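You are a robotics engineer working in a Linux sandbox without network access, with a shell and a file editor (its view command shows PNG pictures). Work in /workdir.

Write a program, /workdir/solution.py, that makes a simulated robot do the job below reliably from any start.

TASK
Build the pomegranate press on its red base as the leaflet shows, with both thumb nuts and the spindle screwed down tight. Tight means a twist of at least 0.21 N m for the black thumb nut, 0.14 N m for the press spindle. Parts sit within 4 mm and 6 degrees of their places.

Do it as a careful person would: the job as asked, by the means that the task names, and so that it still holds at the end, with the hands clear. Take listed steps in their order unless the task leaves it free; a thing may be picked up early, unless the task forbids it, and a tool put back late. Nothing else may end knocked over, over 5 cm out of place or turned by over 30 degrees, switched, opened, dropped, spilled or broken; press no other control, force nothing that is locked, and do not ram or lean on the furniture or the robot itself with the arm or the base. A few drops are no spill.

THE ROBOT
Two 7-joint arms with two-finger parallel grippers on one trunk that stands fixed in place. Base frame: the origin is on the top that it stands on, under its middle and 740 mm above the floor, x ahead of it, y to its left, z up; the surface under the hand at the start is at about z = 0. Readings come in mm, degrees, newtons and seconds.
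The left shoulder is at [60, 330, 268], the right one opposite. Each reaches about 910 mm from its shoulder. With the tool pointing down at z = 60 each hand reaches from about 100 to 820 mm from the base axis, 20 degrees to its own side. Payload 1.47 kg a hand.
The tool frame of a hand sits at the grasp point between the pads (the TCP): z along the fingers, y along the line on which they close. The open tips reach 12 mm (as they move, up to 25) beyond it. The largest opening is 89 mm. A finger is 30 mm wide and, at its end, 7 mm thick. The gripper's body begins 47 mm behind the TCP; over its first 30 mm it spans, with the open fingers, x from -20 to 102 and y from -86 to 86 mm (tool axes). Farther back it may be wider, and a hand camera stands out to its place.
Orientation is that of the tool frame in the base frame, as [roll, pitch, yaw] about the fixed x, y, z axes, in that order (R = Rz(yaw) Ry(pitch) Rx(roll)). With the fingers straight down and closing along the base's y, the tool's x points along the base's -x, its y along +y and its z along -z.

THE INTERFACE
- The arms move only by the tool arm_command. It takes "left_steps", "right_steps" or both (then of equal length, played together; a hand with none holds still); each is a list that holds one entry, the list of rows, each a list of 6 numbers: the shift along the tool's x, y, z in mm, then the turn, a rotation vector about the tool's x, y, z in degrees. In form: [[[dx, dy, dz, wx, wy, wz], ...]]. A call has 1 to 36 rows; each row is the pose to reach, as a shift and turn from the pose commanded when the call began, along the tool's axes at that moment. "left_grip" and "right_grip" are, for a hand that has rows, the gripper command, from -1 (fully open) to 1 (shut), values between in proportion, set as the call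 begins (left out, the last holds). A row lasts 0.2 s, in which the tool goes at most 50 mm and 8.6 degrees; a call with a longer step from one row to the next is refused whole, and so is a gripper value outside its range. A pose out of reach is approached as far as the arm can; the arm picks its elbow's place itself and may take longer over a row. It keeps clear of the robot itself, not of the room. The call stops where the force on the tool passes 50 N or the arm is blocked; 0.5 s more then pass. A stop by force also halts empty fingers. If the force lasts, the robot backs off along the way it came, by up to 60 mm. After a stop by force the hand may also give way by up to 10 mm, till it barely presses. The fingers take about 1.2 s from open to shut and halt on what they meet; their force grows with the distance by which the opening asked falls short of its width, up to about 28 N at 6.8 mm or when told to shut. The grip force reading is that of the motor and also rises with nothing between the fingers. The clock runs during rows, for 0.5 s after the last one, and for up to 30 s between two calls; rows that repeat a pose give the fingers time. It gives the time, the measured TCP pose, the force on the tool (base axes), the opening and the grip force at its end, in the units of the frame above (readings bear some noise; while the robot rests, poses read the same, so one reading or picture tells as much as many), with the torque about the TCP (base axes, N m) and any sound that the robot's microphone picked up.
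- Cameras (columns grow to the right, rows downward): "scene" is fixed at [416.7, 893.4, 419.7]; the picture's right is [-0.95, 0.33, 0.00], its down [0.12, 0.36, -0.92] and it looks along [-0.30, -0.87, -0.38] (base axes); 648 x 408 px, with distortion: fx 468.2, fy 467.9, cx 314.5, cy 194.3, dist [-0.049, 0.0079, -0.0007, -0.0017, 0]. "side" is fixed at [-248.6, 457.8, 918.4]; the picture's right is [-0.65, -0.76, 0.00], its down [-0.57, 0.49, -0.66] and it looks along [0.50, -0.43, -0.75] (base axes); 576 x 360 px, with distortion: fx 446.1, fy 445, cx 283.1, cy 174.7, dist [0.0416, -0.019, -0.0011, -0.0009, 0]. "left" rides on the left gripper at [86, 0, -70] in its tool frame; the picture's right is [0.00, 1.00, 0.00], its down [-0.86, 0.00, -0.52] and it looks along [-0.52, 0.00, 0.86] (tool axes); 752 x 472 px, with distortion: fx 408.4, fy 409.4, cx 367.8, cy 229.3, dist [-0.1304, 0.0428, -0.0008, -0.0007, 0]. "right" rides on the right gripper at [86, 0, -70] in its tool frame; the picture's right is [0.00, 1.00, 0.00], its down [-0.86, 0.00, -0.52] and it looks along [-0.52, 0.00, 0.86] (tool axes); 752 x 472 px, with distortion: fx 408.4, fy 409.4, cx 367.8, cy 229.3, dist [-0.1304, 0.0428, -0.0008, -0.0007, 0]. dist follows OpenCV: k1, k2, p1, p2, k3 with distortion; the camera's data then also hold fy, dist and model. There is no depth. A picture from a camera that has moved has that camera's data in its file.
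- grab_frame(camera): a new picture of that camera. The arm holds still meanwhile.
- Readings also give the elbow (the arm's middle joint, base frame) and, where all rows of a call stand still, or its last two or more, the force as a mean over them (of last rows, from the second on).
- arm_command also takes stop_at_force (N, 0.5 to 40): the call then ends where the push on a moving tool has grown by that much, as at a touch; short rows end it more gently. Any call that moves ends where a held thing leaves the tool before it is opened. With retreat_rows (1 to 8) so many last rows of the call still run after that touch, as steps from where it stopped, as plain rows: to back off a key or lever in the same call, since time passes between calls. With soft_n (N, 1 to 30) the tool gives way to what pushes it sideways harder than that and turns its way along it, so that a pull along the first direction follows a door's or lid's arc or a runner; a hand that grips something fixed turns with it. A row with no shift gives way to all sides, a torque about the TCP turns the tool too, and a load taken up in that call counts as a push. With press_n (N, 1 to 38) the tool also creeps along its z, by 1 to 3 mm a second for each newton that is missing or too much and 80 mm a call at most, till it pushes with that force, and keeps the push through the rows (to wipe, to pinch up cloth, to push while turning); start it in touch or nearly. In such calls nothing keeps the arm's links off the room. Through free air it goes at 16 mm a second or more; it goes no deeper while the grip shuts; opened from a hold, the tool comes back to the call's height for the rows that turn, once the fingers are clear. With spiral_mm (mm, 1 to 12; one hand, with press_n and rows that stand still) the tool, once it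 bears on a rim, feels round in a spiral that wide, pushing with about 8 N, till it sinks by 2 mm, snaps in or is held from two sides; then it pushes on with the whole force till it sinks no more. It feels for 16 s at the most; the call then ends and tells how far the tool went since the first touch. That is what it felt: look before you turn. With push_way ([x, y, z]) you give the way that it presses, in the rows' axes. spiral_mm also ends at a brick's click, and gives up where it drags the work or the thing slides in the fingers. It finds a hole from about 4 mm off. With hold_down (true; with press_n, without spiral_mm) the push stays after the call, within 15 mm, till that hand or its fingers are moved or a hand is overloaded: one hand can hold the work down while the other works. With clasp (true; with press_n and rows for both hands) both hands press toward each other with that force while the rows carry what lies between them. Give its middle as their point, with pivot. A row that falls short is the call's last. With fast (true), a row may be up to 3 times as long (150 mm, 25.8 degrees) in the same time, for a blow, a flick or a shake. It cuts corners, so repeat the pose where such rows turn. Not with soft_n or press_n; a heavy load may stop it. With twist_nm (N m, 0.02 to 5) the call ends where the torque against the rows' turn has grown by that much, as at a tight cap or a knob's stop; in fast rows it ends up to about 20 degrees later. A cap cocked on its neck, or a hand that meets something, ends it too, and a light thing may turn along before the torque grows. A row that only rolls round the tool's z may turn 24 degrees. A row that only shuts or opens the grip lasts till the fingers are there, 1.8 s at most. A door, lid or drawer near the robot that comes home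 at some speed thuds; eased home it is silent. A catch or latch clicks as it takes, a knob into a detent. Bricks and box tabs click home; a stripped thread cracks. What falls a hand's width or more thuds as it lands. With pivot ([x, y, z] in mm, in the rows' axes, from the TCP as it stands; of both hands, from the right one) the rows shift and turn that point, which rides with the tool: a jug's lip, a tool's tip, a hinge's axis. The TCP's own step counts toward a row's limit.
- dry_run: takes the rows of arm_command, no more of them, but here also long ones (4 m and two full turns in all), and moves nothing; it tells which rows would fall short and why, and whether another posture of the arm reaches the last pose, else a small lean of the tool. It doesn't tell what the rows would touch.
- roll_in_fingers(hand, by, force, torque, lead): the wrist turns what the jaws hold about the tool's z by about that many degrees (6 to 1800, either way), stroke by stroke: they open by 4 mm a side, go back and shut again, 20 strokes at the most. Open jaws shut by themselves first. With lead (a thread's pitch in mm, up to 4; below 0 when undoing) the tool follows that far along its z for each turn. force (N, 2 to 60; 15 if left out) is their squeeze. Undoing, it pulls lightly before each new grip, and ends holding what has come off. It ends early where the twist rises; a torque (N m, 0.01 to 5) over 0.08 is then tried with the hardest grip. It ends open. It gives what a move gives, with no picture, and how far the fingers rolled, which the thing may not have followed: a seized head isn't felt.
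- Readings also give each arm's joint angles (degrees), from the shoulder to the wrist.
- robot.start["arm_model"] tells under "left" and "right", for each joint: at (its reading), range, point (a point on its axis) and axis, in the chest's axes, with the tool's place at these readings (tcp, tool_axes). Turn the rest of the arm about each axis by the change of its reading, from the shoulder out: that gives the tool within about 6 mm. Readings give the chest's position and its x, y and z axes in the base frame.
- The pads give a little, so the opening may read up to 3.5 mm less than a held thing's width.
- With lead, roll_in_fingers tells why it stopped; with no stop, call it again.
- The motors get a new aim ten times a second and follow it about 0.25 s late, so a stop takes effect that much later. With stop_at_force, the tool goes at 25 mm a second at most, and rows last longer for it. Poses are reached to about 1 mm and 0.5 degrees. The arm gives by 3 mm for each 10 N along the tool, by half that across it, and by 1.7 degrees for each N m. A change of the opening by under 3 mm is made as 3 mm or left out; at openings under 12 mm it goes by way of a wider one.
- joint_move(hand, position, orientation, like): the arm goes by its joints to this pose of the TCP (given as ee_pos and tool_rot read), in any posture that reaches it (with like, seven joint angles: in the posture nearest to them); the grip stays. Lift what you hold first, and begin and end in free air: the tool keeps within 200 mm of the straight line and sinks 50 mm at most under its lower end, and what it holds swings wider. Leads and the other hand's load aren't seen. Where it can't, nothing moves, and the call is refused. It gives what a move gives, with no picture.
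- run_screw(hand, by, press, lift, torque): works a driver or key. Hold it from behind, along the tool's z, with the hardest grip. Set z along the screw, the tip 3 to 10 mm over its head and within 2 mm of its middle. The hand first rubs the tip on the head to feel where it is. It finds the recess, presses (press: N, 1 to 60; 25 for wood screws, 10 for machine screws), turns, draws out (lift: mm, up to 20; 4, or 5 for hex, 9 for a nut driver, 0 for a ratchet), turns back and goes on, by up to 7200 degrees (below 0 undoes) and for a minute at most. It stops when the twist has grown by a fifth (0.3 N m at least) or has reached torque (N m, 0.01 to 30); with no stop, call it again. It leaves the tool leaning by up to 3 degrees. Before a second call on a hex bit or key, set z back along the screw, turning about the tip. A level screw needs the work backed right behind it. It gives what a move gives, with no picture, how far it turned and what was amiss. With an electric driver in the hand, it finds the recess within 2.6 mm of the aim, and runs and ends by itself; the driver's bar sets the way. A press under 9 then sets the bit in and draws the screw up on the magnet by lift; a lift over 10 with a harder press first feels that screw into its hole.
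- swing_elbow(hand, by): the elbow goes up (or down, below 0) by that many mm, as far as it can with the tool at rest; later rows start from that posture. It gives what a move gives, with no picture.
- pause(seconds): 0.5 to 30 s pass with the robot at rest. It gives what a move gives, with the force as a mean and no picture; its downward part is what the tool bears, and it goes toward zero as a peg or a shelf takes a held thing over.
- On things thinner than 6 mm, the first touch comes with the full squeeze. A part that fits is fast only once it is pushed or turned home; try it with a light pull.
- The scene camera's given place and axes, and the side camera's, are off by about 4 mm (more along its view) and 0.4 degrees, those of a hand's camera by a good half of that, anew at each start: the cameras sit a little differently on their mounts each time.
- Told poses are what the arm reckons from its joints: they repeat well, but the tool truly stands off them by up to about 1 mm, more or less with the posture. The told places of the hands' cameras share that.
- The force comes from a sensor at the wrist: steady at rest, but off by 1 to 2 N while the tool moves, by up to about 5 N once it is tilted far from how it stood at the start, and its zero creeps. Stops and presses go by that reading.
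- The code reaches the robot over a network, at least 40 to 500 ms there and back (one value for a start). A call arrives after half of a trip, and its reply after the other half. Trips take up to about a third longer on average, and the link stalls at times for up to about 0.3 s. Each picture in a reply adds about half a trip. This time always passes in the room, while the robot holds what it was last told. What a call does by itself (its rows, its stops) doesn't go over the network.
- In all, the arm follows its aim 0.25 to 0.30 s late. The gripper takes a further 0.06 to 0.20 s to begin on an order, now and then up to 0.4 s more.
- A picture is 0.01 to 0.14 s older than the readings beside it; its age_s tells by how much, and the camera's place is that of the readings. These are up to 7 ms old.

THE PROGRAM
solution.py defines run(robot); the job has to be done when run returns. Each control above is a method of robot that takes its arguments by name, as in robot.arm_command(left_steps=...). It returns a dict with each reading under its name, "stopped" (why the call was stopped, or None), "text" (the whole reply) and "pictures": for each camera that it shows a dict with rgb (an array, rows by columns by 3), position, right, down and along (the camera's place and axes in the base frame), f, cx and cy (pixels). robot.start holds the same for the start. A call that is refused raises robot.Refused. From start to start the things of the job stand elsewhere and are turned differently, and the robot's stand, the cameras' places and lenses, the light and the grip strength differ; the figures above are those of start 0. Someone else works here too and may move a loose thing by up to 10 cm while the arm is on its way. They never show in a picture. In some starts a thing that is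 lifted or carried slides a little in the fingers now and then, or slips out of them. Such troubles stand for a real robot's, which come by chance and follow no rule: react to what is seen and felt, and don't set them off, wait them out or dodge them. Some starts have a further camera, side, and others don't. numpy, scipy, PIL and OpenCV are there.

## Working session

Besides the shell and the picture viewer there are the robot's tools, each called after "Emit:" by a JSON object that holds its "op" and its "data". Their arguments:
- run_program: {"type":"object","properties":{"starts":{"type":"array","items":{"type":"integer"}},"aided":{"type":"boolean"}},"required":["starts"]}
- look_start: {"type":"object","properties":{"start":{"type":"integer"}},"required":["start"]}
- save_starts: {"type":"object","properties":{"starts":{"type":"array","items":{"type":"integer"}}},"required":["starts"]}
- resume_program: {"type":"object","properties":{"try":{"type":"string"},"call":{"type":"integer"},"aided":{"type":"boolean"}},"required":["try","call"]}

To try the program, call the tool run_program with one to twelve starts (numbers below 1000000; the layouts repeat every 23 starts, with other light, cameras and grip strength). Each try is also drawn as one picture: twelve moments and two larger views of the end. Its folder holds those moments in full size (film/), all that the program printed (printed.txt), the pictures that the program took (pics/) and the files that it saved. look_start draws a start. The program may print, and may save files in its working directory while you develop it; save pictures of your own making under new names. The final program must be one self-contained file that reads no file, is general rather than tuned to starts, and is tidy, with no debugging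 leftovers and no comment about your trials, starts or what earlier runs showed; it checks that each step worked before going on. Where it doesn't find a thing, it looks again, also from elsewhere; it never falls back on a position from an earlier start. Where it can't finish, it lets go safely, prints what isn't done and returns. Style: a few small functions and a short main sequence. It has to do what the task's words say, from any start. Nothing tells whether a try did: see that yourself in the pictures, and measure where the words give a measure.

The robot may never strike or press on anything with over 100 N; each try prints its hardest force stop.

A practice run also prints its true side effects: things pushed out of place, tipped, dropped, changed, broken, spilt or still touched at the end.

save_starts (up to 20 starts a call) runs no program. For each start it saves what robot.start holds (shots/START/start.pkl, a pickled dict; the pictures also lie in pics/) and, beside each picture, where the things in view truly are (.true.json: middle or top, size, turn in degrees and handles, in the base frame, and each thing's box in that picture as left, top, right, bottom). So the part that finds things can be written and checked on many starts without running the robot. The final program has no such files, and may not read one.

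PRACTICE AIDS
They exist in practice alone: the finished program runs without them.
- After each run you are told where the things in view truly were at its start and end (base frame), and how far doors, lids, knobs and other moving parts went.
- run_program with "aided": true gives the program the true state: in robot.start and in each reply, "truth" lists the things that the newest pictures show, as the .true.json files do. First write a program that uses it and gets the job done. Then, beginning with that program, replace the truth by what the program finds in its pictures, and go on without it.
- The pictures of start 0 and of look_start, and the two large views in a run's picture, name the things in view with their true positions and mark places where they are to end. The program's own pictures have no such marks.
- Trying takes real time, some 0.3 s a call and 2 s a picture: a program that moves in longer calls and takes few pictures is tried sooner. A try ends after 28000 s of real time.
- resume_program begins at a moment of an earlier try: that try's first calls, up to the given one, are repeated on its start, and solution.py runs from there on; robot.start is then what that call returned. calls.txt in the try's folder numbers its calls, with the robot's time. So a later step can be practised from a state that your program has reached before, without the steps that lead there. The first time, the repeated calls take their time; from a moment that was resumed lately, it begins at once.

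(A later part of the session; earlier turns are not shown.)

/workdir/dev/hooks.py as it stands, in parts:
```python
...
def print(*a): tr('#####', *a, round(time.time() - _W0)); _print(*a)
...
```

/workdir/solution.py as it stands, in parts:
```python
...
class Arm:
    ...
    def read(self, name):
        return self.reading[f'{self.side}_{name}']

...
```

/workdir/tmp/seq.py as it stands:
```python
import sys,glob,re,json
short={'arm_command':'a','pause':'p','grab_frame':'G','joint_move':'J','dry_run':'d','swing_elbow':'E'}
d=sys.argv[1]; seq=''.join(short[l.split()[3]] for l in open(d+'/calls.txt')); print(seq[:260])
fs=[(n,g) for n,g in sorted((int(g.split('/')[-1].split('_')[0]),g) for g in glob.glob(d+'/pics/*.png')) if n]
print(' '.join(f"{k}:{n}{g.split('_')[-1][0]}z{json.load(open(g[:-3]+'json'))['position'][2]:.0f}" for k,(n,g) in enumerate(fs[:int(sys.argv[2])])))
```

View /workdir/tmp/a.png

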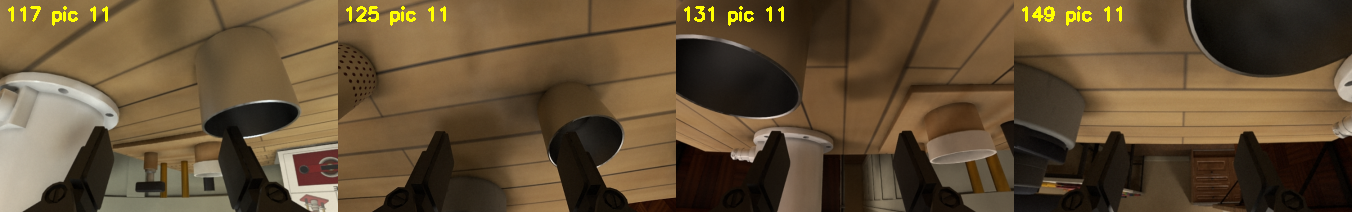

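Emit:
{"op": "run_program", "data": {"starts": [148,153,154,155,156,157,158,159,160,161,162,171]}}

```text
start 148: the program ran to its end; ended at 1529 s after 814 calls; force stops 0; side effects: none; picture: runs/036_start148/film.png
truly, at the start (base frame, mm): red press base middle [375.0, 130.0, 97.0], turned -90.0 degrees; steel juice beaker middle [146.0, -74.0, 26.0], turned -156.0 degrees; black spacer middle [484.0, -221.0, 42.0], turned 176.0 degrees; brass spacer middle [477.0, -327.0, 48.0], turned 176.0 degrees; black spacer middle [481.0, -274.0, 42.0], turned 176.0 degrees; brass spacer middle [474.0, -380.0, 48.0], turned 176.0 degrees; funnel bridge middle [393.0, 411.0, 18.0], turned -1.0 degrees; white drip spout middle [383.0, -235.0, 34.0], turned 176.0 degrees; seed basket middle [202.0, 58.0, 25.0], turned 176.0 degrees; wooden plunger middle [199.0, 187.0, 17.0], turned 142.0 degrees; red crossbar middle [392.0, 326.0, 21.0], turned -1.0 degrees; black thumb nut middle [475.0, 206.0, 9.0], turned -166.0 degrees; black thumb nut middle [481.0, 105.0, 9.0], turned -168.0 degrees; press spindle middle [376.0, -350.0, 46.0], turned -94.0 degrees; bar rest middle [393.0, 371.0, 7.0], turned -1.0 degrees; steel mill crown middle [370.0, 500.0, 25.0], turned 180.0 degrees
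truly, at the end (base frame, mm): red press base middle [375.0, 130.0, 97.0], turned -90.0 degrees; steel juice beaker middle [375.0, 129.0, 46.0], turned -85.0 degrees; black spacer middle [374.0, 208.0, 53.0], turned 67.0 degrees; brass spacer middle [374.0, 208.0, 133.0], turned -172.0 degrees; black spacer middle [375.0, 52.0, 53.0], turned 65.0 degrees; brass spacer middle [375.0, 51.0, 133.0], turned 127.0 degrees; funnel bridge middle [374.0, 130.0, 90.0], turned -90.0 degrees; white drip spout middle [374.0, 129.0, 91.0], turned 157.0 degrees; seed basket middle [375.0, 130.0, 124.0], turned -44.0 degrees; wooden plunger middle [375.0, 129.0, 148.0], turned -97.0 degrees; red crossbar middle [375.0, 129.0, 179.0], turned -90.0 degrees; black thumb nut middle [374.0, 208.0, 195.0], turned -115.0 degrees; black thumb nut middle [375.0, 52.0, 195.0], turned 31.0 degrees; press spindle middle [375.0, 129.0, 192.0], turned 101.0 degrees; rock salt jar middle [370.0, 595.0, 74.0], turned 180.0 degrees; press parts board middle [419.0, -297.0, 20.0], turned -94.0 degrees
juice beaker: in place
black spacer: in place
black spacer: in place
funnel bridge: in place
drip spout: in place
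seed basket: in place
plunger: in place
brass spacer: in place
brass spacer: in place
crossbar: in place
thumb nut: in place
thumb nut: in place
spindle: in place
The press is built.

start 153: the program ran to its end; ended at 1450 s after 870 calls; force stops 0; side effects: none; picture: runs/036_start153/film.png
truly, at the start (base frame, mm): red press base middle [254.0, 115.0, 97.0], turned -81.0 degrees; steel juice beaker middle [173.0, -119.0, 26.0], turned -164.0 degrees; black spacer middle [365.0, -197.0, 42.0], turned -178.0 degrees; brass spacer middle [370.0, -303.0, 48.0], turned -178.0 degrees; black spacer middle [368.0, -250.0, 42.0], turned -178.0 degrees; brass spacer middle [372.0, -356.0, 48.0], turned -178.0 degrees; funnel bridge middle [377.0, 392.0, 18.0], turned -2.0 degrees; white drip spout middle [266.0, -221.0, 34.0], turned -178.0 degrees; seed basket middle [125.0, -9.0, 25.0], turned 165.0 degrees; wooden plunger middle [105.0, 187.0, 17.0], turned 158.0 degrees; red crossbar middle [375.0, 307.0, 21.0], turned -2.0 degrees; black thumb nut middle [384.0, 190.0, 9.0], turned 176.0 degrees; black thumb nut middle [379.0, 67.0, 9.0], turned 173.0 degrees; press spindle middle [271.0, -336.0, 46.0], turned -88.0 degrees; leaflet middle [526.0, 8.0, 133.0], turned -89.0 degrees; steel mill crown middle [365.0, 500.0, 25.0], turned 180.0 degrees
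truly, at the end (base frame, mm): red press base middle [254.0, 115.0, 97.0], turned -81.0 degrees; steel juice beaker middle [254.0, 115.0, 46.0], turned -84.0 degrees; black spacer middle [241.0, 193.0, 53.0], turned 60.0 degrees; brass spacer middle [241.0, 191.0, 133.0], turned -163.0 degrees; black spacer middle [266.0, 38.0, 53.0], turned 53.0 degrees; brass spacer middle [266.0, 38.0, 133.0], turned 143.0 degrees; funnel bridge middle [254.0, 115.0, 90.0], turned 99.0 degrees; white drip spout middle [254.0, 115.0, 91.0], turned -129.0 degrees; seed basket middle [253.0, 115.0, 124.0], turned -116.0 degrees; wooden plunger middle [254.0, 116.0, 148.0], turned -63.0 degrees; red crossbar middle [254.0, 115.0, 179.0], turned 99.0 degrees; black thumb nut middle [241.0, 192.0, 195.0], turned 75.0 degrees; black thumb nut middle [266.0, 38.0, 195.0], turned -87.0 degrees; press spindle middle [254.0, 115.0, 192.0], turned 109.0 degrees; peppercorn jar middle [365.0, 595.0, 74.0], turned 180.0 degrees; steel mill crown middle [270.0, 500.0, 25.0], turned 180.0 degrees
juice beaker: in place
black spacer: in place
black spacer: in place
funnel bridge: in place
drip spout: in place
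seed basket: in place
plunger: in place
brass spacer: in place
brass spacer: in place
crossbar: in place
thumb nut: in place
thumb nut: in place
spindle: in place
The press is built.

start 154: the program ran to its end; ended at 1355 s after 807 calls; force stops 0; side effects: none; picture: runs/036_start154/film.png
truly, at the start (base frame, mm): red press base middle [251.0, 97.0, 97.0], turned -84.0 degrees; steel juice beaker middle [136.0, -158.0, 26.0], turned 146.0 degrees; black spacer middle [352.0, -191.0, 42.0], turned -178.0 degrees; brass spacer middle [357.0, -296.0, 48.0], turned -178.0 degrees; black spacer middle [354.0, -244.0, 42.0], turned -178.0 degrees; brass spacer middle [359.0, -349.0, 48.0], turned -178.0 degrees; funnel bridge middle [292.0, 385.0, 18.0], turned -1.0 degrees; white drip spout middle [253.0, -215.0, 34.0], turned -178.0 degrees; seed basket middle [122.0, 69.0, 25.0], turned 164.0 degrees; wooden plunger middle [127.0, 201.0, 17.0], turned 177.0 degrees; red crossbar middle [291.0, 300.0, 21.0], turned -1.0 degrees; black thumb nut middle [377.0, 158.0, 9.0], turned -179.0 degrees; black thumb nut middle [351.0, 68.0, 9.0], turned -171.0 degrees; press spindle middle [258.0, -330.0, 46.0], turned -88.0 degrees; leaflet middle [524.0, 12.0, 133.0], turned -88.0 degrees; steel mill crown middle [365.0, 500.0, 25.0], turned 180.0 degrees
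truly, at the end (base frame, mm): red press base middle [251.0, 97.0, 97.0], turned -84.0 degrees; steel juice beaker middle [251.0, 98.0, 46.0], turned -117.0 degrees; black spacer middle [243.0, 174.0, 53.0], turned 52.0 degrees; brass spacer middle [243.0, 174.0, 133.0], turned -167.0 degrees; black spacer middle [259.0, 19.0, 53.0], turned 54.0 degrees; brass spacer middle [259.0, 20.0, 133.0], turned 150.0 degrees; funnel bridge middle [250.0, 98.0, 90.0], turned -84.0 degrees; white drip spout middle [250.0, 98.0, 91.0], turned 128.0 degrees; seed basket middle [251.0, 97.0, 124.0], turned 31.0 degrees; wooden plunger middle [251.0, 96.0, 148.0], turned -177.0 degrees; red crossbar middle [251.0, 96.0, 179.0], turned -84.0 degrees; black thumb nut middle [243.0, 174.0, 195.0], turned -52.0 degrees; black thumb nut middle [259.0, 19.0, 195.0], turned -141.0 degrees; press spindle middle [251.0, 96.0, 192.0], turned 106.0 degrees; rock salt jar middle [270.0, 595.0, 74.0], turned 180.0 degrees; peppercorn jar middle [365.0, 595.0, 74.0], turned 180.0 degrees
juice beaker: in place
black spacer: in place
black spacer: in place
funnel bridge: in place
drip spout: in place
seed basket: in place
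plunger: in place
brass spacer: in place
brass spacer: in place
crossbar: in place
thumb nut: in place
thumb nut: in place
spindle: in place
The press is built.

start 155: the program ran to its end; ended at 1463 s after 848 calls; force stops 0; side effects: none; picture: runs/036_start155/film.png
truly, at the start (base frame, mm): red press base middle [248.0, 135.0, 97.0], turned -100.0 degrees; steel juice beaker middle [217.0, -101.0, 26.0], turned -166.0 degrees; black spacer middle [381.0, -217.0, 42.0], turned -178.0 degrees; brass spacer middle [385.0, -323.0, 48.0], turned -178.0 degrees; black spacer middle [383.0, -270.0, 42.0], turned -178.0 degrees; brass spacer middle [387.0, -376.0, 48.0], turned -178.0 degrees; funnel bridge middle [238.0, 404.0, 18.0], turned 6.0 degrees; white drip spout middle [282.0, -241.0, 34.0], turned -178.0 degrees; seed basket middle [121.0, -6.0, 25.0], turned -150.0 degrees; wooden plunger middle [104.0, 114.0, 17.0], turned -167.0 degrees; red crossbar middle [246.0, 319.0, 21.0], turned 6.0 degrees; black thumb nut middle [370.0, 191.0, 9.0], turned -168.0 degrees; black thumb nut middle [364.0, 42.0, 9.0], turned -170.0 degrees; press spindle middle [286.0, -356.0, 46.0], turned -88.0 degrees; leaflet middle [521.0, 48.0, 133.0], turned -87.0 degrees; bar rest middle [242.0, 364.0, 7.0], turned 6.0 degrees
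truly, at the end (base frame, mm): red press base middle [248.0, 135.0, 97.0], turned -101.0 degrees; steel juice beaker middle [249.0, 135.0, 46.0], turned -106.0 degrees; black spacer middle [263.0, 212.0, 53.0], turned 72.0 degrees; brass spacer middle [263.0, 212.0, 133.0], turned 176.0 degrees; black spacer middle [234.0, 59.0, 53.0], turned 33.0 degrees; brass spacer middle [234.0, 58.0, 133.0], turned 123.0 degrees; funnel bridge middle [248.0, 136.0, 90.0], turned 80.0 degrees; white drip spout middle [248.0, 136.0, 91.0], turned 152.0 degrees; seed basket middle [248.0, 136.0, 124.0], turned 140.0 degrees; wooden plunger middle [248.0, 136.0, 148.0], turned -87.0 degrees; red crossbar middle [248.0, 134.0, 179.0], turned -101.0 degrees; black thumb nut middle [263.0, 211.0, 195.0], turned -137.0 degrees; black thumb nut middle [234.0, 58.0, 195.0], turned 48.0 degrees; press spindle middle [248.0, 134.0, 193.0], turned 109.0 degrees; rock salt jar middle [270.0, 595.0, 74.0], turned -180.0 degrees; peppercorn jar middle [365.0, 595.0, 74.0], turned -180.0 degrees
juice beaker: in place
black spacer: in place
black spacer: in place
funnel bridge: in place
drip spout: in place
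seed basket: in place
plunger: in place
brass spacer: in place
brass spacer: in place
crossbar: in place
thumb nut: in place
thumb nut: in place
spindle: in place
The press is built.

start 156: the program ran to its end; ended at 3175 s after 1680 calls; force stops 0; side effects: none; picture: runs/036_start156/film.png
truly, at the start (base frame, mm): red press base middle [270.0, 128.0, 97.0], turned -93.0 degrees; steel juice beaker middle [66.0, -145.0, 26.0], turned 167.0 degrees; black spacer middle [351.0, -200.0, 42.0], turned -174.0 degrees; brass spacer middle [361.0, -305.0, 48.0], turned -174.0 degrees; black spacer middle [356.0, -253.0, 42.0], turned -174.0 degrees; brass spacer middle [366.0, -358.0, 48.0], turned -174.0 degrees; funnel bridge middle [270.0, 370.0, 18.0], turned -2.0 degrees; white drip spout middle [253.0, -229.0, 34.0], turned -174.0 degrees; seed basket middle [127.0, 52.0, 25.0], turned 171.0 degrees; wooden plunger middle [91.0, 180.0, 17.0], turned -167.0 degrees; red crossbar middle [267.0, 285.0, 21.0], turned -2.0 degrees; black thumb nut middle [369.0, 209.0, 9.0], turned 169.0 degrees; black thumb nut middle [367.0, 158.0, 9.0], turned 169.0 degrees; press spindle middle [264.0, -344.0, 46.0], turned -84.0 degrees; leaflet middle [518.0, 105.0, 133.0], turned -88.0 degrees; steel mill crown middle [365.0, 500.0, 25.0], turned 180.0 degrees
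truly, at the end (base frame, mm): red press base middle [271.0, 128.0, 97.0], turned -93.0 degrees; steel juice beaker middle [271.0, 128.0, 46.0], turned 144.0 degrees; black spacer middle [275.0, 206.0, 53.0], turned 44.0 degrees; brass spacer middle [275.0, 206.0, 133.0], turned 173.0 degrees; black spacer middle [266.0, 50.0, 53.0], turned 43.0 degrees; brass spacer middle [266.0, 51.0, 133.0], turned 139.0 degrees; funnel bridge middle [271.0, 128.0, 90.0], turned -93.0 degrees; white drip spout middle [271.0, 128.0, 91.0], turned -168.0 degrees; seed basket middle [271.0, 127.0, 124.0], turned -132.0 degrees; wooden plunger middle [269.0, 127.0, 148.0], turned -40.0 degrees; red crossbar middle [270.0, 129.0, 179.0], turned -93.0 degrees; black thumb nut middle [275.0, 206.0, 195.0], turned -142.0 degrees; black thumb nut middle [266.0, 50.0, 195.0], turned 5.0 degrees; press spindle middle [270.0, 129.0, 193.0], turned 107.0 degrees; rock salt jar middle [270.0, 595.0, 74.0], turned 180.0 degrees; peppercorn jar middle [365.0, 595.0, 74.0], turned 180.0 degrees
juice beaker: in place
black spacer: in place
black spacer: in place
funnel bridge: in place
drip spout: in place
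seed basket: in place
plunger: in place
brass spacer: in place
brass spacer: in place
crossbar: it does not go into its place
crossbar: it does not go into its place
crossbar: something is in the way of the hand
crossbar: something is in the way of the hand
crossbar: something is in the way of the hand
crossbar: in place
thumb nut: in place
thumb nut: in place
spindle: in place
The press is built.

start 157: the program ran to its end; ended at 1356 s after 816 calls; force stops 0; side effects: none; picture: runs/036_start157/film.png
truly, at the start (base frame, mm): red press base middle [241.0, 108.0, 97.0], turned -95.0 degrees; steel juice beaker middle [138.0, -107.0, 26.0], turned -161.0 degrees; black spacer middle [378.0, -218.0, 42.0], turned -177.0 degrees; brass spacer middle [384.0, -324.0, 48.0], turned -177.0 degrees; black spacer middle [381.0, -271.0, 42.0], turned -177.0 degrees; brass spacer middle [388.0, -377.0, 48.0], turned -177.0 degrees; funnel bridge middle [292.0, 359.0, 18.0], turned 4.0 degrees; white drip spout middle [279.0, -244.0, 34.0], turned -177.0 degrees; seed basket middle [116.0, 68.0, 25.0], turned -176.0 degrees; wooden plunger middle [104.0, 173.0, 17.0], turned -147.0 degrees; red crossbar middle [298.0, 274.0, 21.0], turned 4.0 degrees; black thumb nut middle [369.0, 194.0, 9.0], turned 146.0 degrees; black thumb nut middle [344.0, 63.0, 9.0], turned 173.0 degrees; press spindle middle [286.0, -359.0, 46.0], turned -87.0 degrees; leaflet middle [510.0, 42.0, 133.0], turned -91.0 degrees; bar rest middle [295.0, 319.0, 7.0], turned 4.0 degrees
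truly, at the end (base frame, mm): red press base middle [241.0, 108.0, 97.0], turned -95.0 degrees; steel juice beaker middle [241.0, 108.0, 46.0], turned -96.0 degrees; black spacer middle [249.0, 186.0, 53.0], turned 43.0 degrees; brass spacer middle [248.0, 186.0, 133.0], turned -178.0 degrees; black spacer middle [235.0, 30.0, 53.0], turned 41.0 degrees; brass spacer middle [234.0, 31.0, 133.0], turned 137.0 degrees; funnel bridge middle [241.0, 108.0, 90.0], turned -95.0 degrees; white drip spout middle [241.0, 109.0, 91.0], turned 168.0 degrees; seed basket middle [240.0, 109.0, 124.0], turned 60.0 degrees; wooden plunger middle [241.0, 108.0, 148.0], turned 9.0 degrees; red crossbar middle [241.0, 109.0, 179.0], turned -95.0 degrees; black thumb nut middle [248.0, 186.0, 195.0], turned 173.0 degrees; black thumb nut middle [235.0, 30.0, 195.0], turned -112.0 degrees; press spindle middle [241.0, 109.0, 193.0], turned 105.0 degrees; rock salt jar middle [270.0, 595.0, 74.0], turned -180.0 degrees; peppercorn jar middle [365.0, 595.0, 74.0], turned -180.0 degrees
juice beaker: in place
black spacer: in place
black spacer: in place
funnel bridge: in place
drip spout: in place
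seed basket: in place
plunger: in place
brass spacer: in place
brass spacer: in place
crossbar: in place
thumb nut: in place
thumb nut: in place
spindle: in place
The press is built.

start 158: the program ran to its end; ended at 736 s after 273 calls; force stops 0; side effects: none; picture: runs/036_start158/film.png
truly, at the start (base frame, mm): red press base middle [232.0, 113.0, 97.0], turned -91.0 degrees; steel juice beaker middle [216.0, -255.0, 26.0], turned 163.0 degrees; black spacer middle [422.0, -210.0, 42.0], turned -178.0 degrees; brass spacer middle [426.0, -315.0, 48.0], turned -178.0 degrees; black spacer middle [424.0, -262.0, 42.0], turned -178.0 degrees; brass spacer middle [428.0, -368.0, 48.0], turned -178.0 degrees; funnel bridge middle [358.0, 416.0, 18.0], turned 2.0 degrees; white drip spout middle [323.0, -233.0, 34.0], turned -178.0 degrees; seed basket middle [104.0, 35.0, 25.0], turned -162.0 degrees; wooden plunger middle [101.0, 184.0, 17.0], turned -150.0 degrees; red crossbar middle [362.0, 331.0, 21.0], turned 2.0 degrees; black thumb nut middle [340.0, 195.0, 9.0], turned 178.0 degrees; black thumb nut middle [348.0, 128.0, 9.0], turned 159.0 degrees; press spindle middle [327.0, -348.0, 46.0], turned -88.0 degrees; steel mill crown middle [365.0, 500.0, 25.0], turned 180.0 degrees; leaflet middle [516.0, 49.0, 133.0], turned -93.0 degrees
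truly, at the end (base frame, mm): red press base middle [232.0, 113.0, 97.0], turned -91.0 degrees; steel juice beaker middle [127.0, -246.0, 27.0], turned 83.0 degrees; black spacer middle [422.0, -210.0, 42.0], turned -178.0 degrees; brass spacer middle [426.0, -315.0, 48.0], turned -178.0 degrees; black spacer middle [424.0, -262.0, 42.0], turned -178.0 degrees; brass spacer middle [428.0, -368.0, 48.0], turned -178.0 degrees; funnel bridge middle [358.0, 416.0, 18.0], turned 2.0 degrees; white drip spout middle [323.0, -233.0, 34.0], turned -178.0 degrees; seed basket middle [104.0, 35.0, 25.0], turned -162.0 degrees; wooden plunger middle [101.0, 184.0, 17.0], turned -150.0 degrees; red crossbar middle [362.0, 331.0, 21.0], turned 2.0 degrees; black thumb nut middle [340.0, 195.0, 9.0], turned 178.0 degrees; black thumb nut middle [348.0, 128.0, 9.0], turned 159.0 degrees; press spindle middle [327.0, -348.0, 46.0], turned -88.0 degrees; rock salt jar middle [270.0, 595.0, 74.0], turned 180.0 degrees; peppercorn jar middle [365.0, 595.0, 74.0], turned 180.0 degrees
juice beaker: lifting it was stopped
juice beaker: something is in the way of the hand
juice beaker: something is in the way of the hand
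juice beaker: something is in the way of the hand
juice beaker: something is in the way of the hand
Not done: juice beaker, black spacer, black spacer, funnel bridge, drip spout, seed basket, plunger, brass spacer, brass spacer, crossbar, thumb nut, thumb nut, spindle

start 159: the program ran to its end; ended at 1544 s after 809 calls; force stops 0; side effects: none; picture: runs/036_start159/film.png
truly, at the start (base frame, mm): red press base middle [241.0, 138.0, 97.0], turned -93.0 degrees; steel juice beaker middle [167.0, -197.0, 26.0], turned 174.0 degrees; black spacer middle [415.0, -215.0, 42.0], turned 178.0 degrees; brass spacer middle [410.0, -321.0, 48.0], turned 178.0 degrees; black spacer middle [413.0, -268.0, 42.0], turned 178.0 degrees; brass spacer middle [408.0, -374.0, 48.0], turned 178.0 degrees; funnel bridge middle [326.0, 399.0, 18.0], turned -11.0 degrees; white drip spout middle [314.0, -231.0, 34.0], turned 178.0 degrees; seed basket middle [129.0, 43.0, 25.0], turned -161.0 degrees; wooden plunger middle [100.0, 201.0, 17.0], turned -170.0 degrees; red crossbar middle [311.0, 316.0, 21.0], turned -11.0 degrees; black thumb nut middle [347.0, 183.0, 9.0], turned -154.0 degrees; black thumb nut middle [356.0, 43.0, 9.0], turned 165.0 degrees; press spindle middle [309.0, -345.0, 46.0], turned -92.0 degrees; leaflet middle [520.0, 99.0, 133.0], turned -90.0 degrees; steel mill crown middle [365.0, 500.0, 25.0], turned -180.0 degrees
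truly, at the end (base frame, mm): red press base middle [241.0, 138.0, 97.0], turned -93.0 degrees; steel juice beaker middle [241.0, 138.0, 46.0], turned 40.0 degrees; black spacer middle [246.0, 216.0, 53.0], turned 64.0 degrees; brass spacer middle [247.0, 216.0, 133.0], turned 175.0 degrees; black spacer middle [236.0, 60.0, 53.0], turned 44.0 degrees; brass spacer middle [236.0, 61.0, 133.0], turned 125.0 degrees; funnel bridge middle [241.0, 137.0, 90.0], turned -94.0 degrees; white drip spout middle [241.0, 138.0, 91.0], turned -105.0 degrees; seed basket middle [241.0, 138.0, 124.0], turned 145.0 degrees; wooden plunger middle [242.0, 138.0, 148.0], turned -85.0 degrees; red crossbar middle [242.0, 138.0, 179.0], turned -94.0 degrees; black thumb nut middle [246.0, 216.0, 195.0], turned -88.0 degrees; black thumb nut middle [237.0, 60.0, 195.0], turned -110.0 degrees; press spindle middle [242.0, 138.0, 192.0], turned 107.0 degrees; steel mill crown middle [270.0, 500.0, 25.0], turned -180.0 degrees; press parts board middle [351.0, -292.0, 20.0], turned -92.0 degrees
juice beaker: in place
black spacer: in place
black spacer: in place
funnel bridge: in place
drip spout: in place
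seed basket: in place
plunger: in place
brass spacer: in place
brass spacer: in place
crossbar: in place
thumb nut: in place
thumb nut: in place
spindle: in place
The press is built.

start 160: the program ran to its end; ended at 1364 s after 830 calls; force stops 0; side effects: none; picture: runs/036_start160/film.png
truly, at the start (base frame, mm): red press base middle [234.0, 139.0, 97.0], turned -87.0 degrees; steel juice beaker middle [77.0, -197.0, 26.0], turned -149.0 degrees; black spacer middle [358.0, -170.0, 42.0], turned 179.0 degrees; brass spacer middle [356.0, -276.0, 48.0], turned 179.0 degrees; black spacer middle [357.0, -223.0, 42.0], turned 179.0 degrees; brass spacer middle [355.0, -329.0, 48.0], turned 179.0 degrees; funnel bridge middle [304.0, 415.0, 18.0], turned 0.0 degrees; white drip spout middle [257.0, -188.0, 34.0], turned 179.0 degrees; seed basket middle [213.0, -41.0, 25.0], turned -165.0 degrees; wooden plunger middle [112.0, 57.0, 17.0], turned -171.0 degrees; red crossbar middle [304.0, 330.0, 21.0], turned 0.0 degrees; black thumb nut middle [335.0, 42.0, 9.0], turned -171.0 degrees; black thumb nut middle [379.0, 130.0, 9.0], turned 179.0 degrees; press spindle middle [255.0, -303.0, 46.0], turned -91.0 degrees; leaflet middle [509.0, 58.0, 133.0], turned -91.0 degrees; steel mill crown middle [365.0, 500.0, 25.0], turned 180.0 degrees
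truly, at the end (base frame, mm): red press base middle [234.0, 139.0, 97.0], turned -87.0 degrees; steel juice beaker middle [234.0, 139.0, 46.0], turned -46.0 degrees; black spacer middle [230.0, 217.0, 53.0], turned 51.0 degrees; brass spacer middle [231.0, 217.0, 133.0], turned -169.0 degrees; black spacer middle [238.0, 62.0, 53.0], turned 42.0 degrees; brass spacer middle [238.0, 61.0, 133.0], turned 133.0 degrees; funnel bridge middle [233.0, 140.0, 90.0], turned -87.0 degrees; white drip spout middle [233.0, 140.0, 91.0], turned -8.0 degrees; seed basket middle [234.0, 140.0, 124.0], turned -153.0 degrees; wooden plunger middle [234.0, 140.0, 148.0], turned 162.0 degrees; red crossbar middle [234.0, 139.0, 179.0], turned -88.0 degrees; black thumb nut middle [238.0, 61.0, 195.0], turned -116.0 degrees; black thumb nut middle [230.0, 217.0, 195.0], turned 54.0 degrees; press spindle middle [234.0, 139.0, 193.0], turned 114.0 degrees; rock salt jar middle [270.0, 595.0, 74.0], turned 180.0 degrees; peppercorn jar middle [365.0, 595.0, 74.0], turned 180.0 degrees
juice beaker: in place
black spacer: in place
black spacer: in place
funnel bridge: in place
drip spout: in place
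seed basket: in place
plunger: in place
brass spacer: in place
brass spacer: in place
crossbar: in place
thumb nut: in place
thumb nut: in place
spindle: in place
The press is built.

start 161: the program ran to its end; ended at 1582 s after 814 calls; force stops 0; side effects: none; picture: runs/036_start161/film.png
truly, at the start (base frame, mm): red press base middle [236.0, 93.0, 97.0], turned -89.0 degrees; steel juice beaker middle [129.0, -240.0, 26.0], turned -178.0 degrees; black spacer middle [403.0, -221.0, 42.0], turned 173.0 degrees; brass spacer middle [390.0, -326.0, 48.0], turned 173.0 degrees; black spacer middle [396.0, -274.0, 42.0], turned 173.0 degrees; brass spacer middle [383.0, -379.0, 48.0], turned 173.0 degrees; funnel bridge middle [242.0, 378.0, 18.0], turned 21.0 degrees; white drip spout middle [301.0, -229.0, 34.0], turned 173.0 degrees; seed basket middle [125.0, 38.0, 25.0], turned -168.0 degrees; wooden plunger middle [118.0, 176.0, 17.0], turned -153.0 degrees; red crossbar middle [273.0, 298.0, 21.0], turned 21.0 degrees; black thumb nut middle [362.0, 210.0, 9.0], turned 151.0 degrees; black thumb nut middle [361.0, 15.0, 9.0], turned 180.0 degrees; press spindle middle [287.0, -343.0, 46.0], turned -97.0 degrees; leaflet middle [519.0, 84.0, 133.0], turned -87.0 degrees; steel mill crown middle [365.0, 500.0, 25.0], turned 180.0 degrees
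truly, at the end (base frame, mm): red press base middle [236.0, 92.0, 97.0], turned -89.0 degrees; steel juice beaker middle [236.0, 93.0, 46.0], turned -77.0 degrees; black spacer middle [235.0, 171.0, 53.0], turned 24.0 degrees; brass spacer middle [235.0, 171.0, 133.0], turned -173.0 degrees; black spacer middle [237.0, 15.0, 53.0], turned 46.0 degrees; brass spacer middle [236.0, 14.0, 133.0], turned 124.0 degrees; funnel bridge middle [236.0, 92.0, 90.0], turned -89.0 degrees; white drip spout middle [236.0, 93.0, 91.0], turned -106.0 degrees; seed basket middle [236.0, 93.0, 124.0], turned 164.0 degrees; wooden plunger middle [235.0, 92.0, 148.0], turned 108.0 degrees; red crossbar middle [236.0, 93.0, 179.0], turned 91.0 degrees; black thumb nut middle [235.0, 170.0, 195.0], turned 44.0 degrees; black thumb nut middle [237.0, 15.0, 195.0], turned 11.0 degrees; press spindle middle [236.0, 93.0, 193.0], turned 111.0 degrees; rock salt jar middle [270.0, 595.0, 74.0], turned 180.0 degrees; peppercorn jar middle [365.0, 595.0, 74.0], turned 180.0 degrees
juice beaker: in place
black spacer: in place
black spacer: in place
funnel bridge: in place
drip spout: in place
seed basket: in place
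plunger: in place
brass spacer: in place
brass spacer: in place
crossbar: in place
thumb nut: in place
thumb nut: in place
spindle: in place
The press is built.

start 162: the program ran to its end; ended at 1477 s after 818 calls; force stops 0; side effects: none; picture: runs/036_start162/film.png
truly, at the start (base frame, mm): red press base middle [255.0, 122.0, 97.0], turned -90.0 degrees; steel juice beaker middle [77.0, -190.0, 26.0], turned -153.0 degrees; black spacer middle [427.0, -211.0, 42.0], turned 179.0 degrees; brass spacer middle [424.0, -317.0, 48.0], turned 179.0 degrees; black spacer middle [425.0, -264.0, 42.0], turned 179.0 degrees; brass spacer middle [423.0, -370.0, 48.0], turned 179.0 degrees; funnel bridge middle [314.0, 406.0, 18.0], turned 0.0 degrees; white drip spout middle [326.0, -228.0, 34.0], turned 179.0 degrees; seed basket middle [197.0, -32.0, 25.0], turned -173.0 degrees; wooden plunger middle [115.0, 58.0, 17.0], turned -170.0 degrees; red crossbar middle [315.0, 321.0, 21.0], turned 0.0 degrees; black thumb nut middle [377.0, 151.0, 9.0], turned 162.0 degrees; black thumb nut middle [376.0, 37.0, 9.0], turned -160.0 degrees; press spindle middle [324.0, -343.0, 46.0], turned -91.0 degrees; leaflet middle [523.0, 99.0, 133.0], turned -91.0 degrees; bar rest middle [315.0, 366.0, 7.0], turned 0.0 degrees
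truly, at the end (base frame, mm): red press base middle [255.0, 122.0, 97.0], turned -90.0 degrees; steel juice beaker middle [255.0, 122.0, 46.0], turned -124.0 degrees; black spacer middle [255.0, 201.0, 53.0], turned 28.0 degrees; brass spacer middle [256.0, 200.0, 133.0], turned -171.0 degrees; black spacer middle [255.0, 45.0, 53.0], turned 38.0 degrees; brass spacer middle [254.0, 44.0, 133.0], turned 129.0 degrees; funnel bridge middle [255.0, 123.0, 90.0], turned -91.0 degrees; white drip spout middle [254.0, 123.0, 91.0], turned 119.0 degrees; seed basket middle [255.0, 123.0, 124.0], turned -144.0 degrees; wooden plunger middle [255.0, 122.0, 148.0], turned 110.0 degrees; red crossbar middle [255.0, 122.0, 179.0], turned -91.0 degrees; black thumb nut middle [256.0, 200.0, 195.0], turned -58.0 degrees; black thumb nut middle [255.0, 44.0, 195.0], turned 57.0 degrees; press spindle middle [255.0, 122.0, 192.0], turned 110.0 degrees; rock salt jar middle [270.0, 595.0, 74.0], turned 180.0 degrees; peppercorn jar middle [365.0, 595.0, 74.0], turned 180.0 degrees
juice beaker: in place
black spacer: in place
black spacer: in place
funnel bridge: in place
drip spout: in place
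seed basket: in place
plunger: in place
brass spacer: in place
brass spacer: in place
crossbar: in place
thumb nut: in place
thumb nut: in place
spindle: in place
The press is built.

start 171: the program ran to its end; ended at 1342 s after 802 calls; force stops 0; side effects: none; picture: runs/036_start171/film.png
truly, at the start (base frame, mm): red press base middle [375.0, 130.0, 97.0], turned -90.0 degrees; steel juice beaker middle [146.0, -74.0, 26.0], turned -156.0 degrees; black spacer middle [484.0, -221.0, 42.0], turned 176.0 degrees; brass spacer middle [477.0, -327.0, 48.0], turned 176.0 degrees; black spacer middle [481.0, -274.0, 42.0], turned 176.0 degrees; brass spacer middle [474.0, -380.0, 48.0], turned 176.0 degrees; funnel bridge middle [393.0, 411.0, 18.0], turned -1.0 degrees; white drip spout middle [383.0, -235.0, 34.0], turned 176.0 degrees; seed basket middle [202.0, 58.0, 25.0], turned 176.0 degrees; wooden plunger middle [199.0, 187.0, 17.0], turned 142.0 degrees; red crossbar middle [392.0, 326.0, 21.0], turned -1.0 degrees; black thumb nut middle [475.0, 206.0, 9.0], turned -166.0 degrees; black thumb nut middle [481.0, 105.0, 9.0], turned -168.0 degrees; press spindle middle [376.0, -350.0, 46.0], turned -94.0 degrees; steel mill crown middle [465.0, 500.0, 25.0], turned 180.0 degrees; steel mill crown middle [370.0, 500.0, 25.0], turned 180.0 degrees
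truly, at the end (base frame, mm): red press base middle [375.0, 130.0, 97.0], turned -90.0 degrees; steel juice beaker middle [376.0, 131.0, 46.0], turned 175.0 degrees; black spacer middle [375.0, 208.0, 53.0], turned 7.0 degrees; brass spacer middle [375.0, 207.0, 133.0], turned 177.0 degrees; black spacer middle [375.0, 52.0, 53.0], turned 47.0 degrees; brass spacer middle [375.0, 52.0, 133.0], turned 127.0 degrees; funnel bridge middle [374.0, 130.0, 90.0], turned -90.0 degrees; white drip spout middle [374.0, 130.0, 91.0], turned 166.0 degrees; seed basket middle [375.0, 130.0, 124.0], turned -134.0 degrees; wooden plunger middle [375.0, 130.0, 148.0], turned -58.0 degrees; red crossbar middle [375.0, 129.0, 179.0], turned -90.0 degrees; black thumb nut middle [375.0, 208.0, 195.0], turned -115.0 degrees; black thumb nut middle [375.0, 52.0, 195.0], turned 33.0 degrees; press spindle middle [375.0, 129.0, 193.0], turned 100.0 degrees; rock salt jar middle [370.0, 595.0, 74.0], turned 180.0 degrees; press parts board middle [419.0, -297.0, 20.0], turned -94.0 degrees
juice beaker: in place
black spacer: in place
black spacer: in place
funnel bridge: in place
drip spout: in place
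seed basket: in place
plunger: in place
brass spacer: in place
brass spacer: in place
crossbar: in place
thumb nut: in place
thumb nut: in place
spindle: in place
The press is built.
```

```bash
cd /workdir; cmp solution.py runs/036_start171/solution.py && echo same-as-tested; grep -nEi 'open\(|pickle|truth|debug|start [0-9]|trial' solution.py; python3 tmp/seq.py runs/036_start158 70; python3 - <<'E'
import glob,re,cv2,numpy as np
short={'arm_command':'a','pause':'p','grab_frame':'G','joint_move':'J','dry_run':'d','swing_elbow':'E'}
ims=[]
for s in 158,156:
    d=f'runs/036_start{s}'; seq=''.join(short[l.split()[3]] for l in open(d+'/calls.txt'))
    fs=[g for n,g in sorted((int(g.split('/')[-1].split('_')[0]),g) for g in glob.glob(d+'/pics/*.png')) if n]
    for m in re.finditer(r'(?:a*J+a*pG){8,}',seq):
        i=m.start()
        if i>5:
            k=seq[:i].count('G')-1; im=cv2.resize(cv2.imread(fs[k]),None,fx=.45,fy=.45,interpolation=cv2.INTER_AREA); cv2.putText(im,f'{s} pic {k}',(5,20),0,.6,(0,255,255),2); ims.append(im)
    f=sorted(glob.glob(d+'/film/*'))[-1]; ims.append(cv2.resize(cv2.imread(f),ims[0].shape[1::-1],interpolation=cv2.INTER_AREA))
while len(ims)%4: ims.append(ims[0]*0)
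cv2.imwrite('tmp/a.png',np.vstack([np.hstack(ims[i:i+4]) for i in range(0,len(ims),4)]))
E
```

```text
same-as-tested
JJpGJpGJpGJpGJJpGJpGJapGaJpGJpGJpGJaaapGapGapGaaaaaaaaJJpGJpGJpGJpGJJpGJpGJapGaJpGJpGJpGJpGJpGJpGJpGJpGJpGJpGJpGJpGJaaaaaJJpGJpGJpGJpGJJpGJpGJapGaJpGJpGJpGJpGJpGJpGJaaaaaJJpGJpGJpGJpGJJpGJpGJpGJpGJpGJpGJpGJpGJpGJaapGaaaaJJpGJpGJpGJpGJJpGJpGJapGaJpGJpGJpGJpGJpG
0:5lz399 1:9lz400 2:13lz399 3:16lz399 4:21rz401 5:25rz400 6:30rz400 7:35rz400 8:38rz400 9:42rz382 10:50rz134 11:53rz92 12:57rz64 13:72lz399 14:75lz400 15:79lz400 16:82lz399 17:87rz400 18:90rz400 19:95rz400 20:99rz400 21:103rz400 22:107rz371 23:110rz370 24:113rz370 25:117rz371 26:120rz371 27:123rz371 28:127rz370 29:130rz370 30:133rz371 31:137rz383 32:148lz399 33:151lz399 34:154lz400 35:157lz400 36:162rz401 37:165rz401 38:169rz400 39:173rz400 40:177rz401 41:181rz371 42:184rz371 43:187rz371 44:191rz382 45:201lz400 46:205lz400 47:208lz400 48:211lz400 49:215rz400 50:218rz400 51:222rz400 52:225rz400 53:228rz400 54:232rz371 55:235rz371 56:238rz370 57:242rz382 58:247rz159 59:255lz400 60:259lz400 61:262lz400 62:265lz400 63:269rz400 64:272rz400 65:276rz400 66:281rz401 67:284rz400 68:288rz371 69:291rz371
```

View /workdir/tmp/a.png

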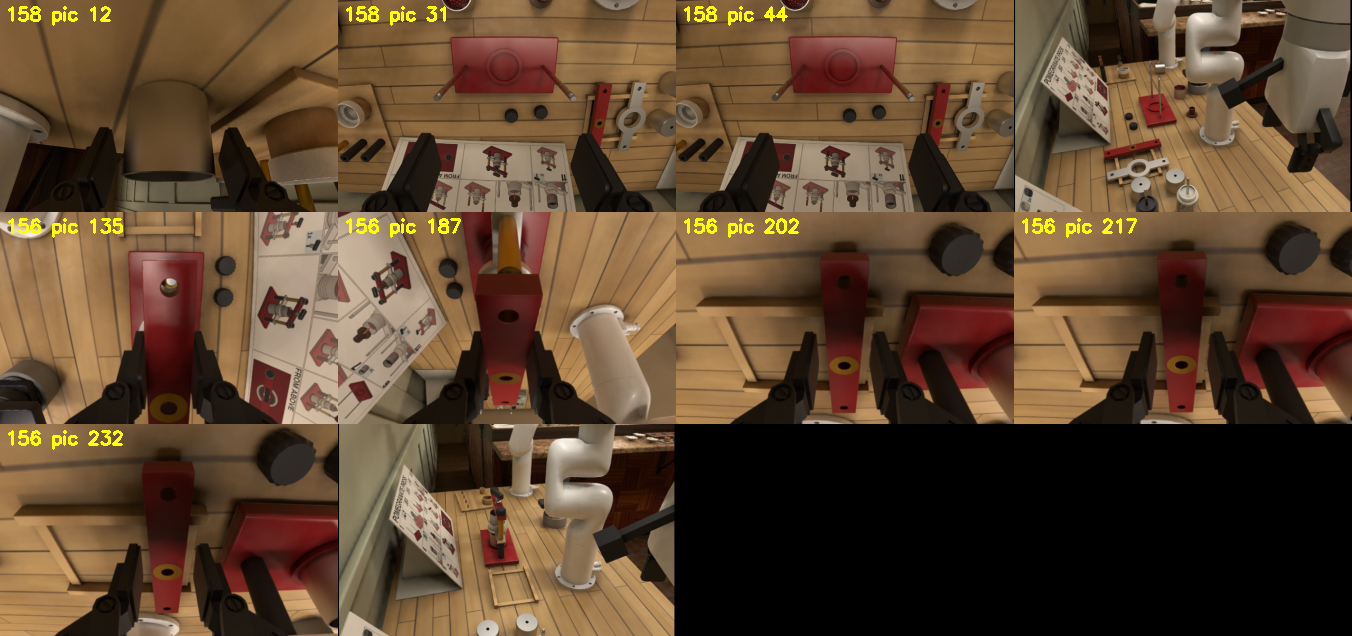

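View /workdir/runs/036_start156/film.png

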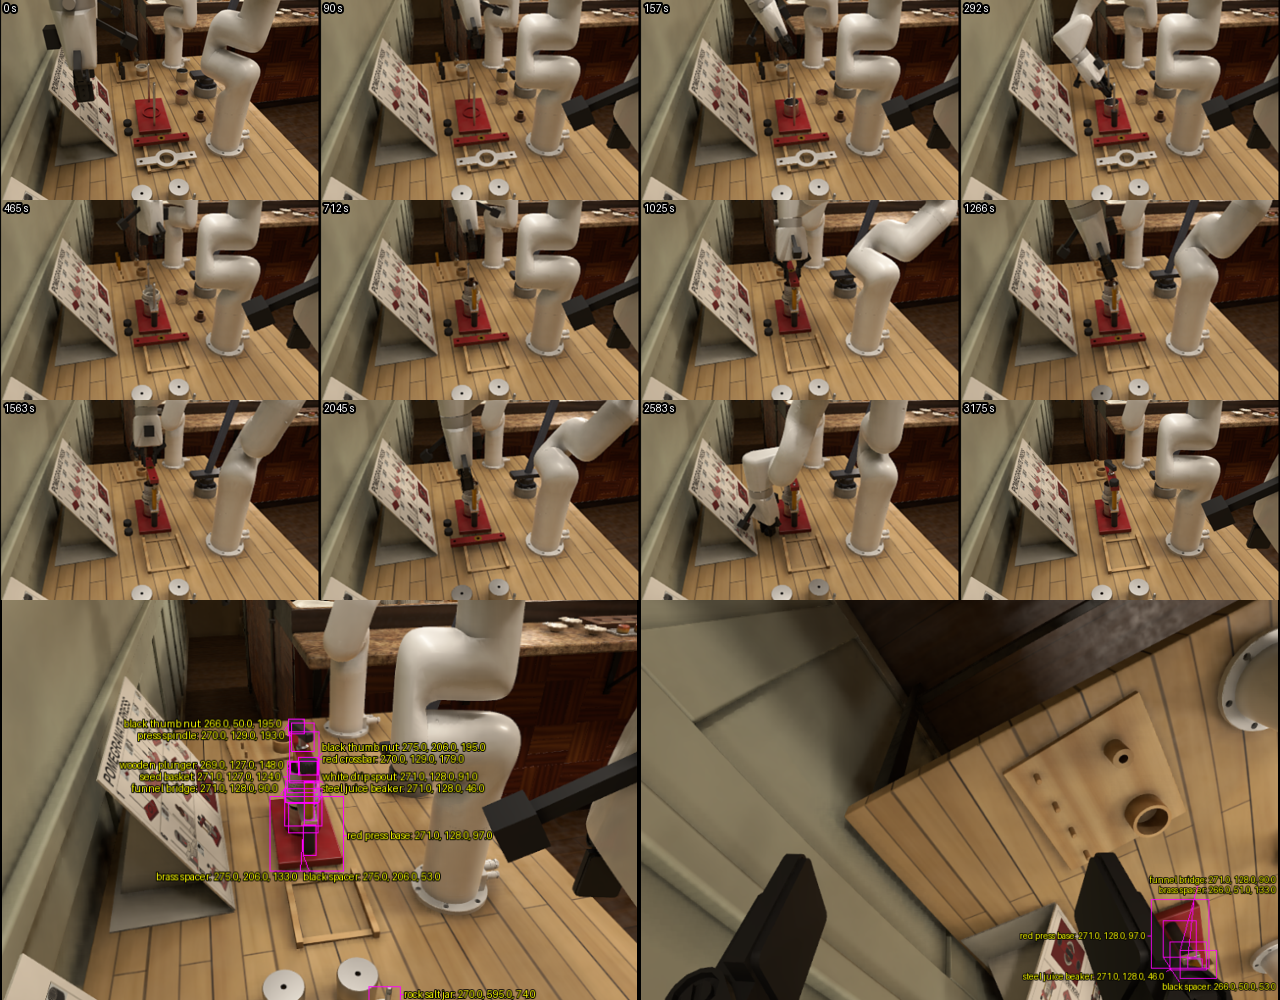

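```bash
cd /workdir && ls -l solution.py && python3 -c "import ast;ast.parse(open('solution.py').read());print('parses')" && grep -nE "open\(|truth|imwrite|pickle|\.save\(" solution.py | head
```

```text
-rw-r--r-- 1 agent agent 76573 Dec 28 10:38 solution.py
parses
```

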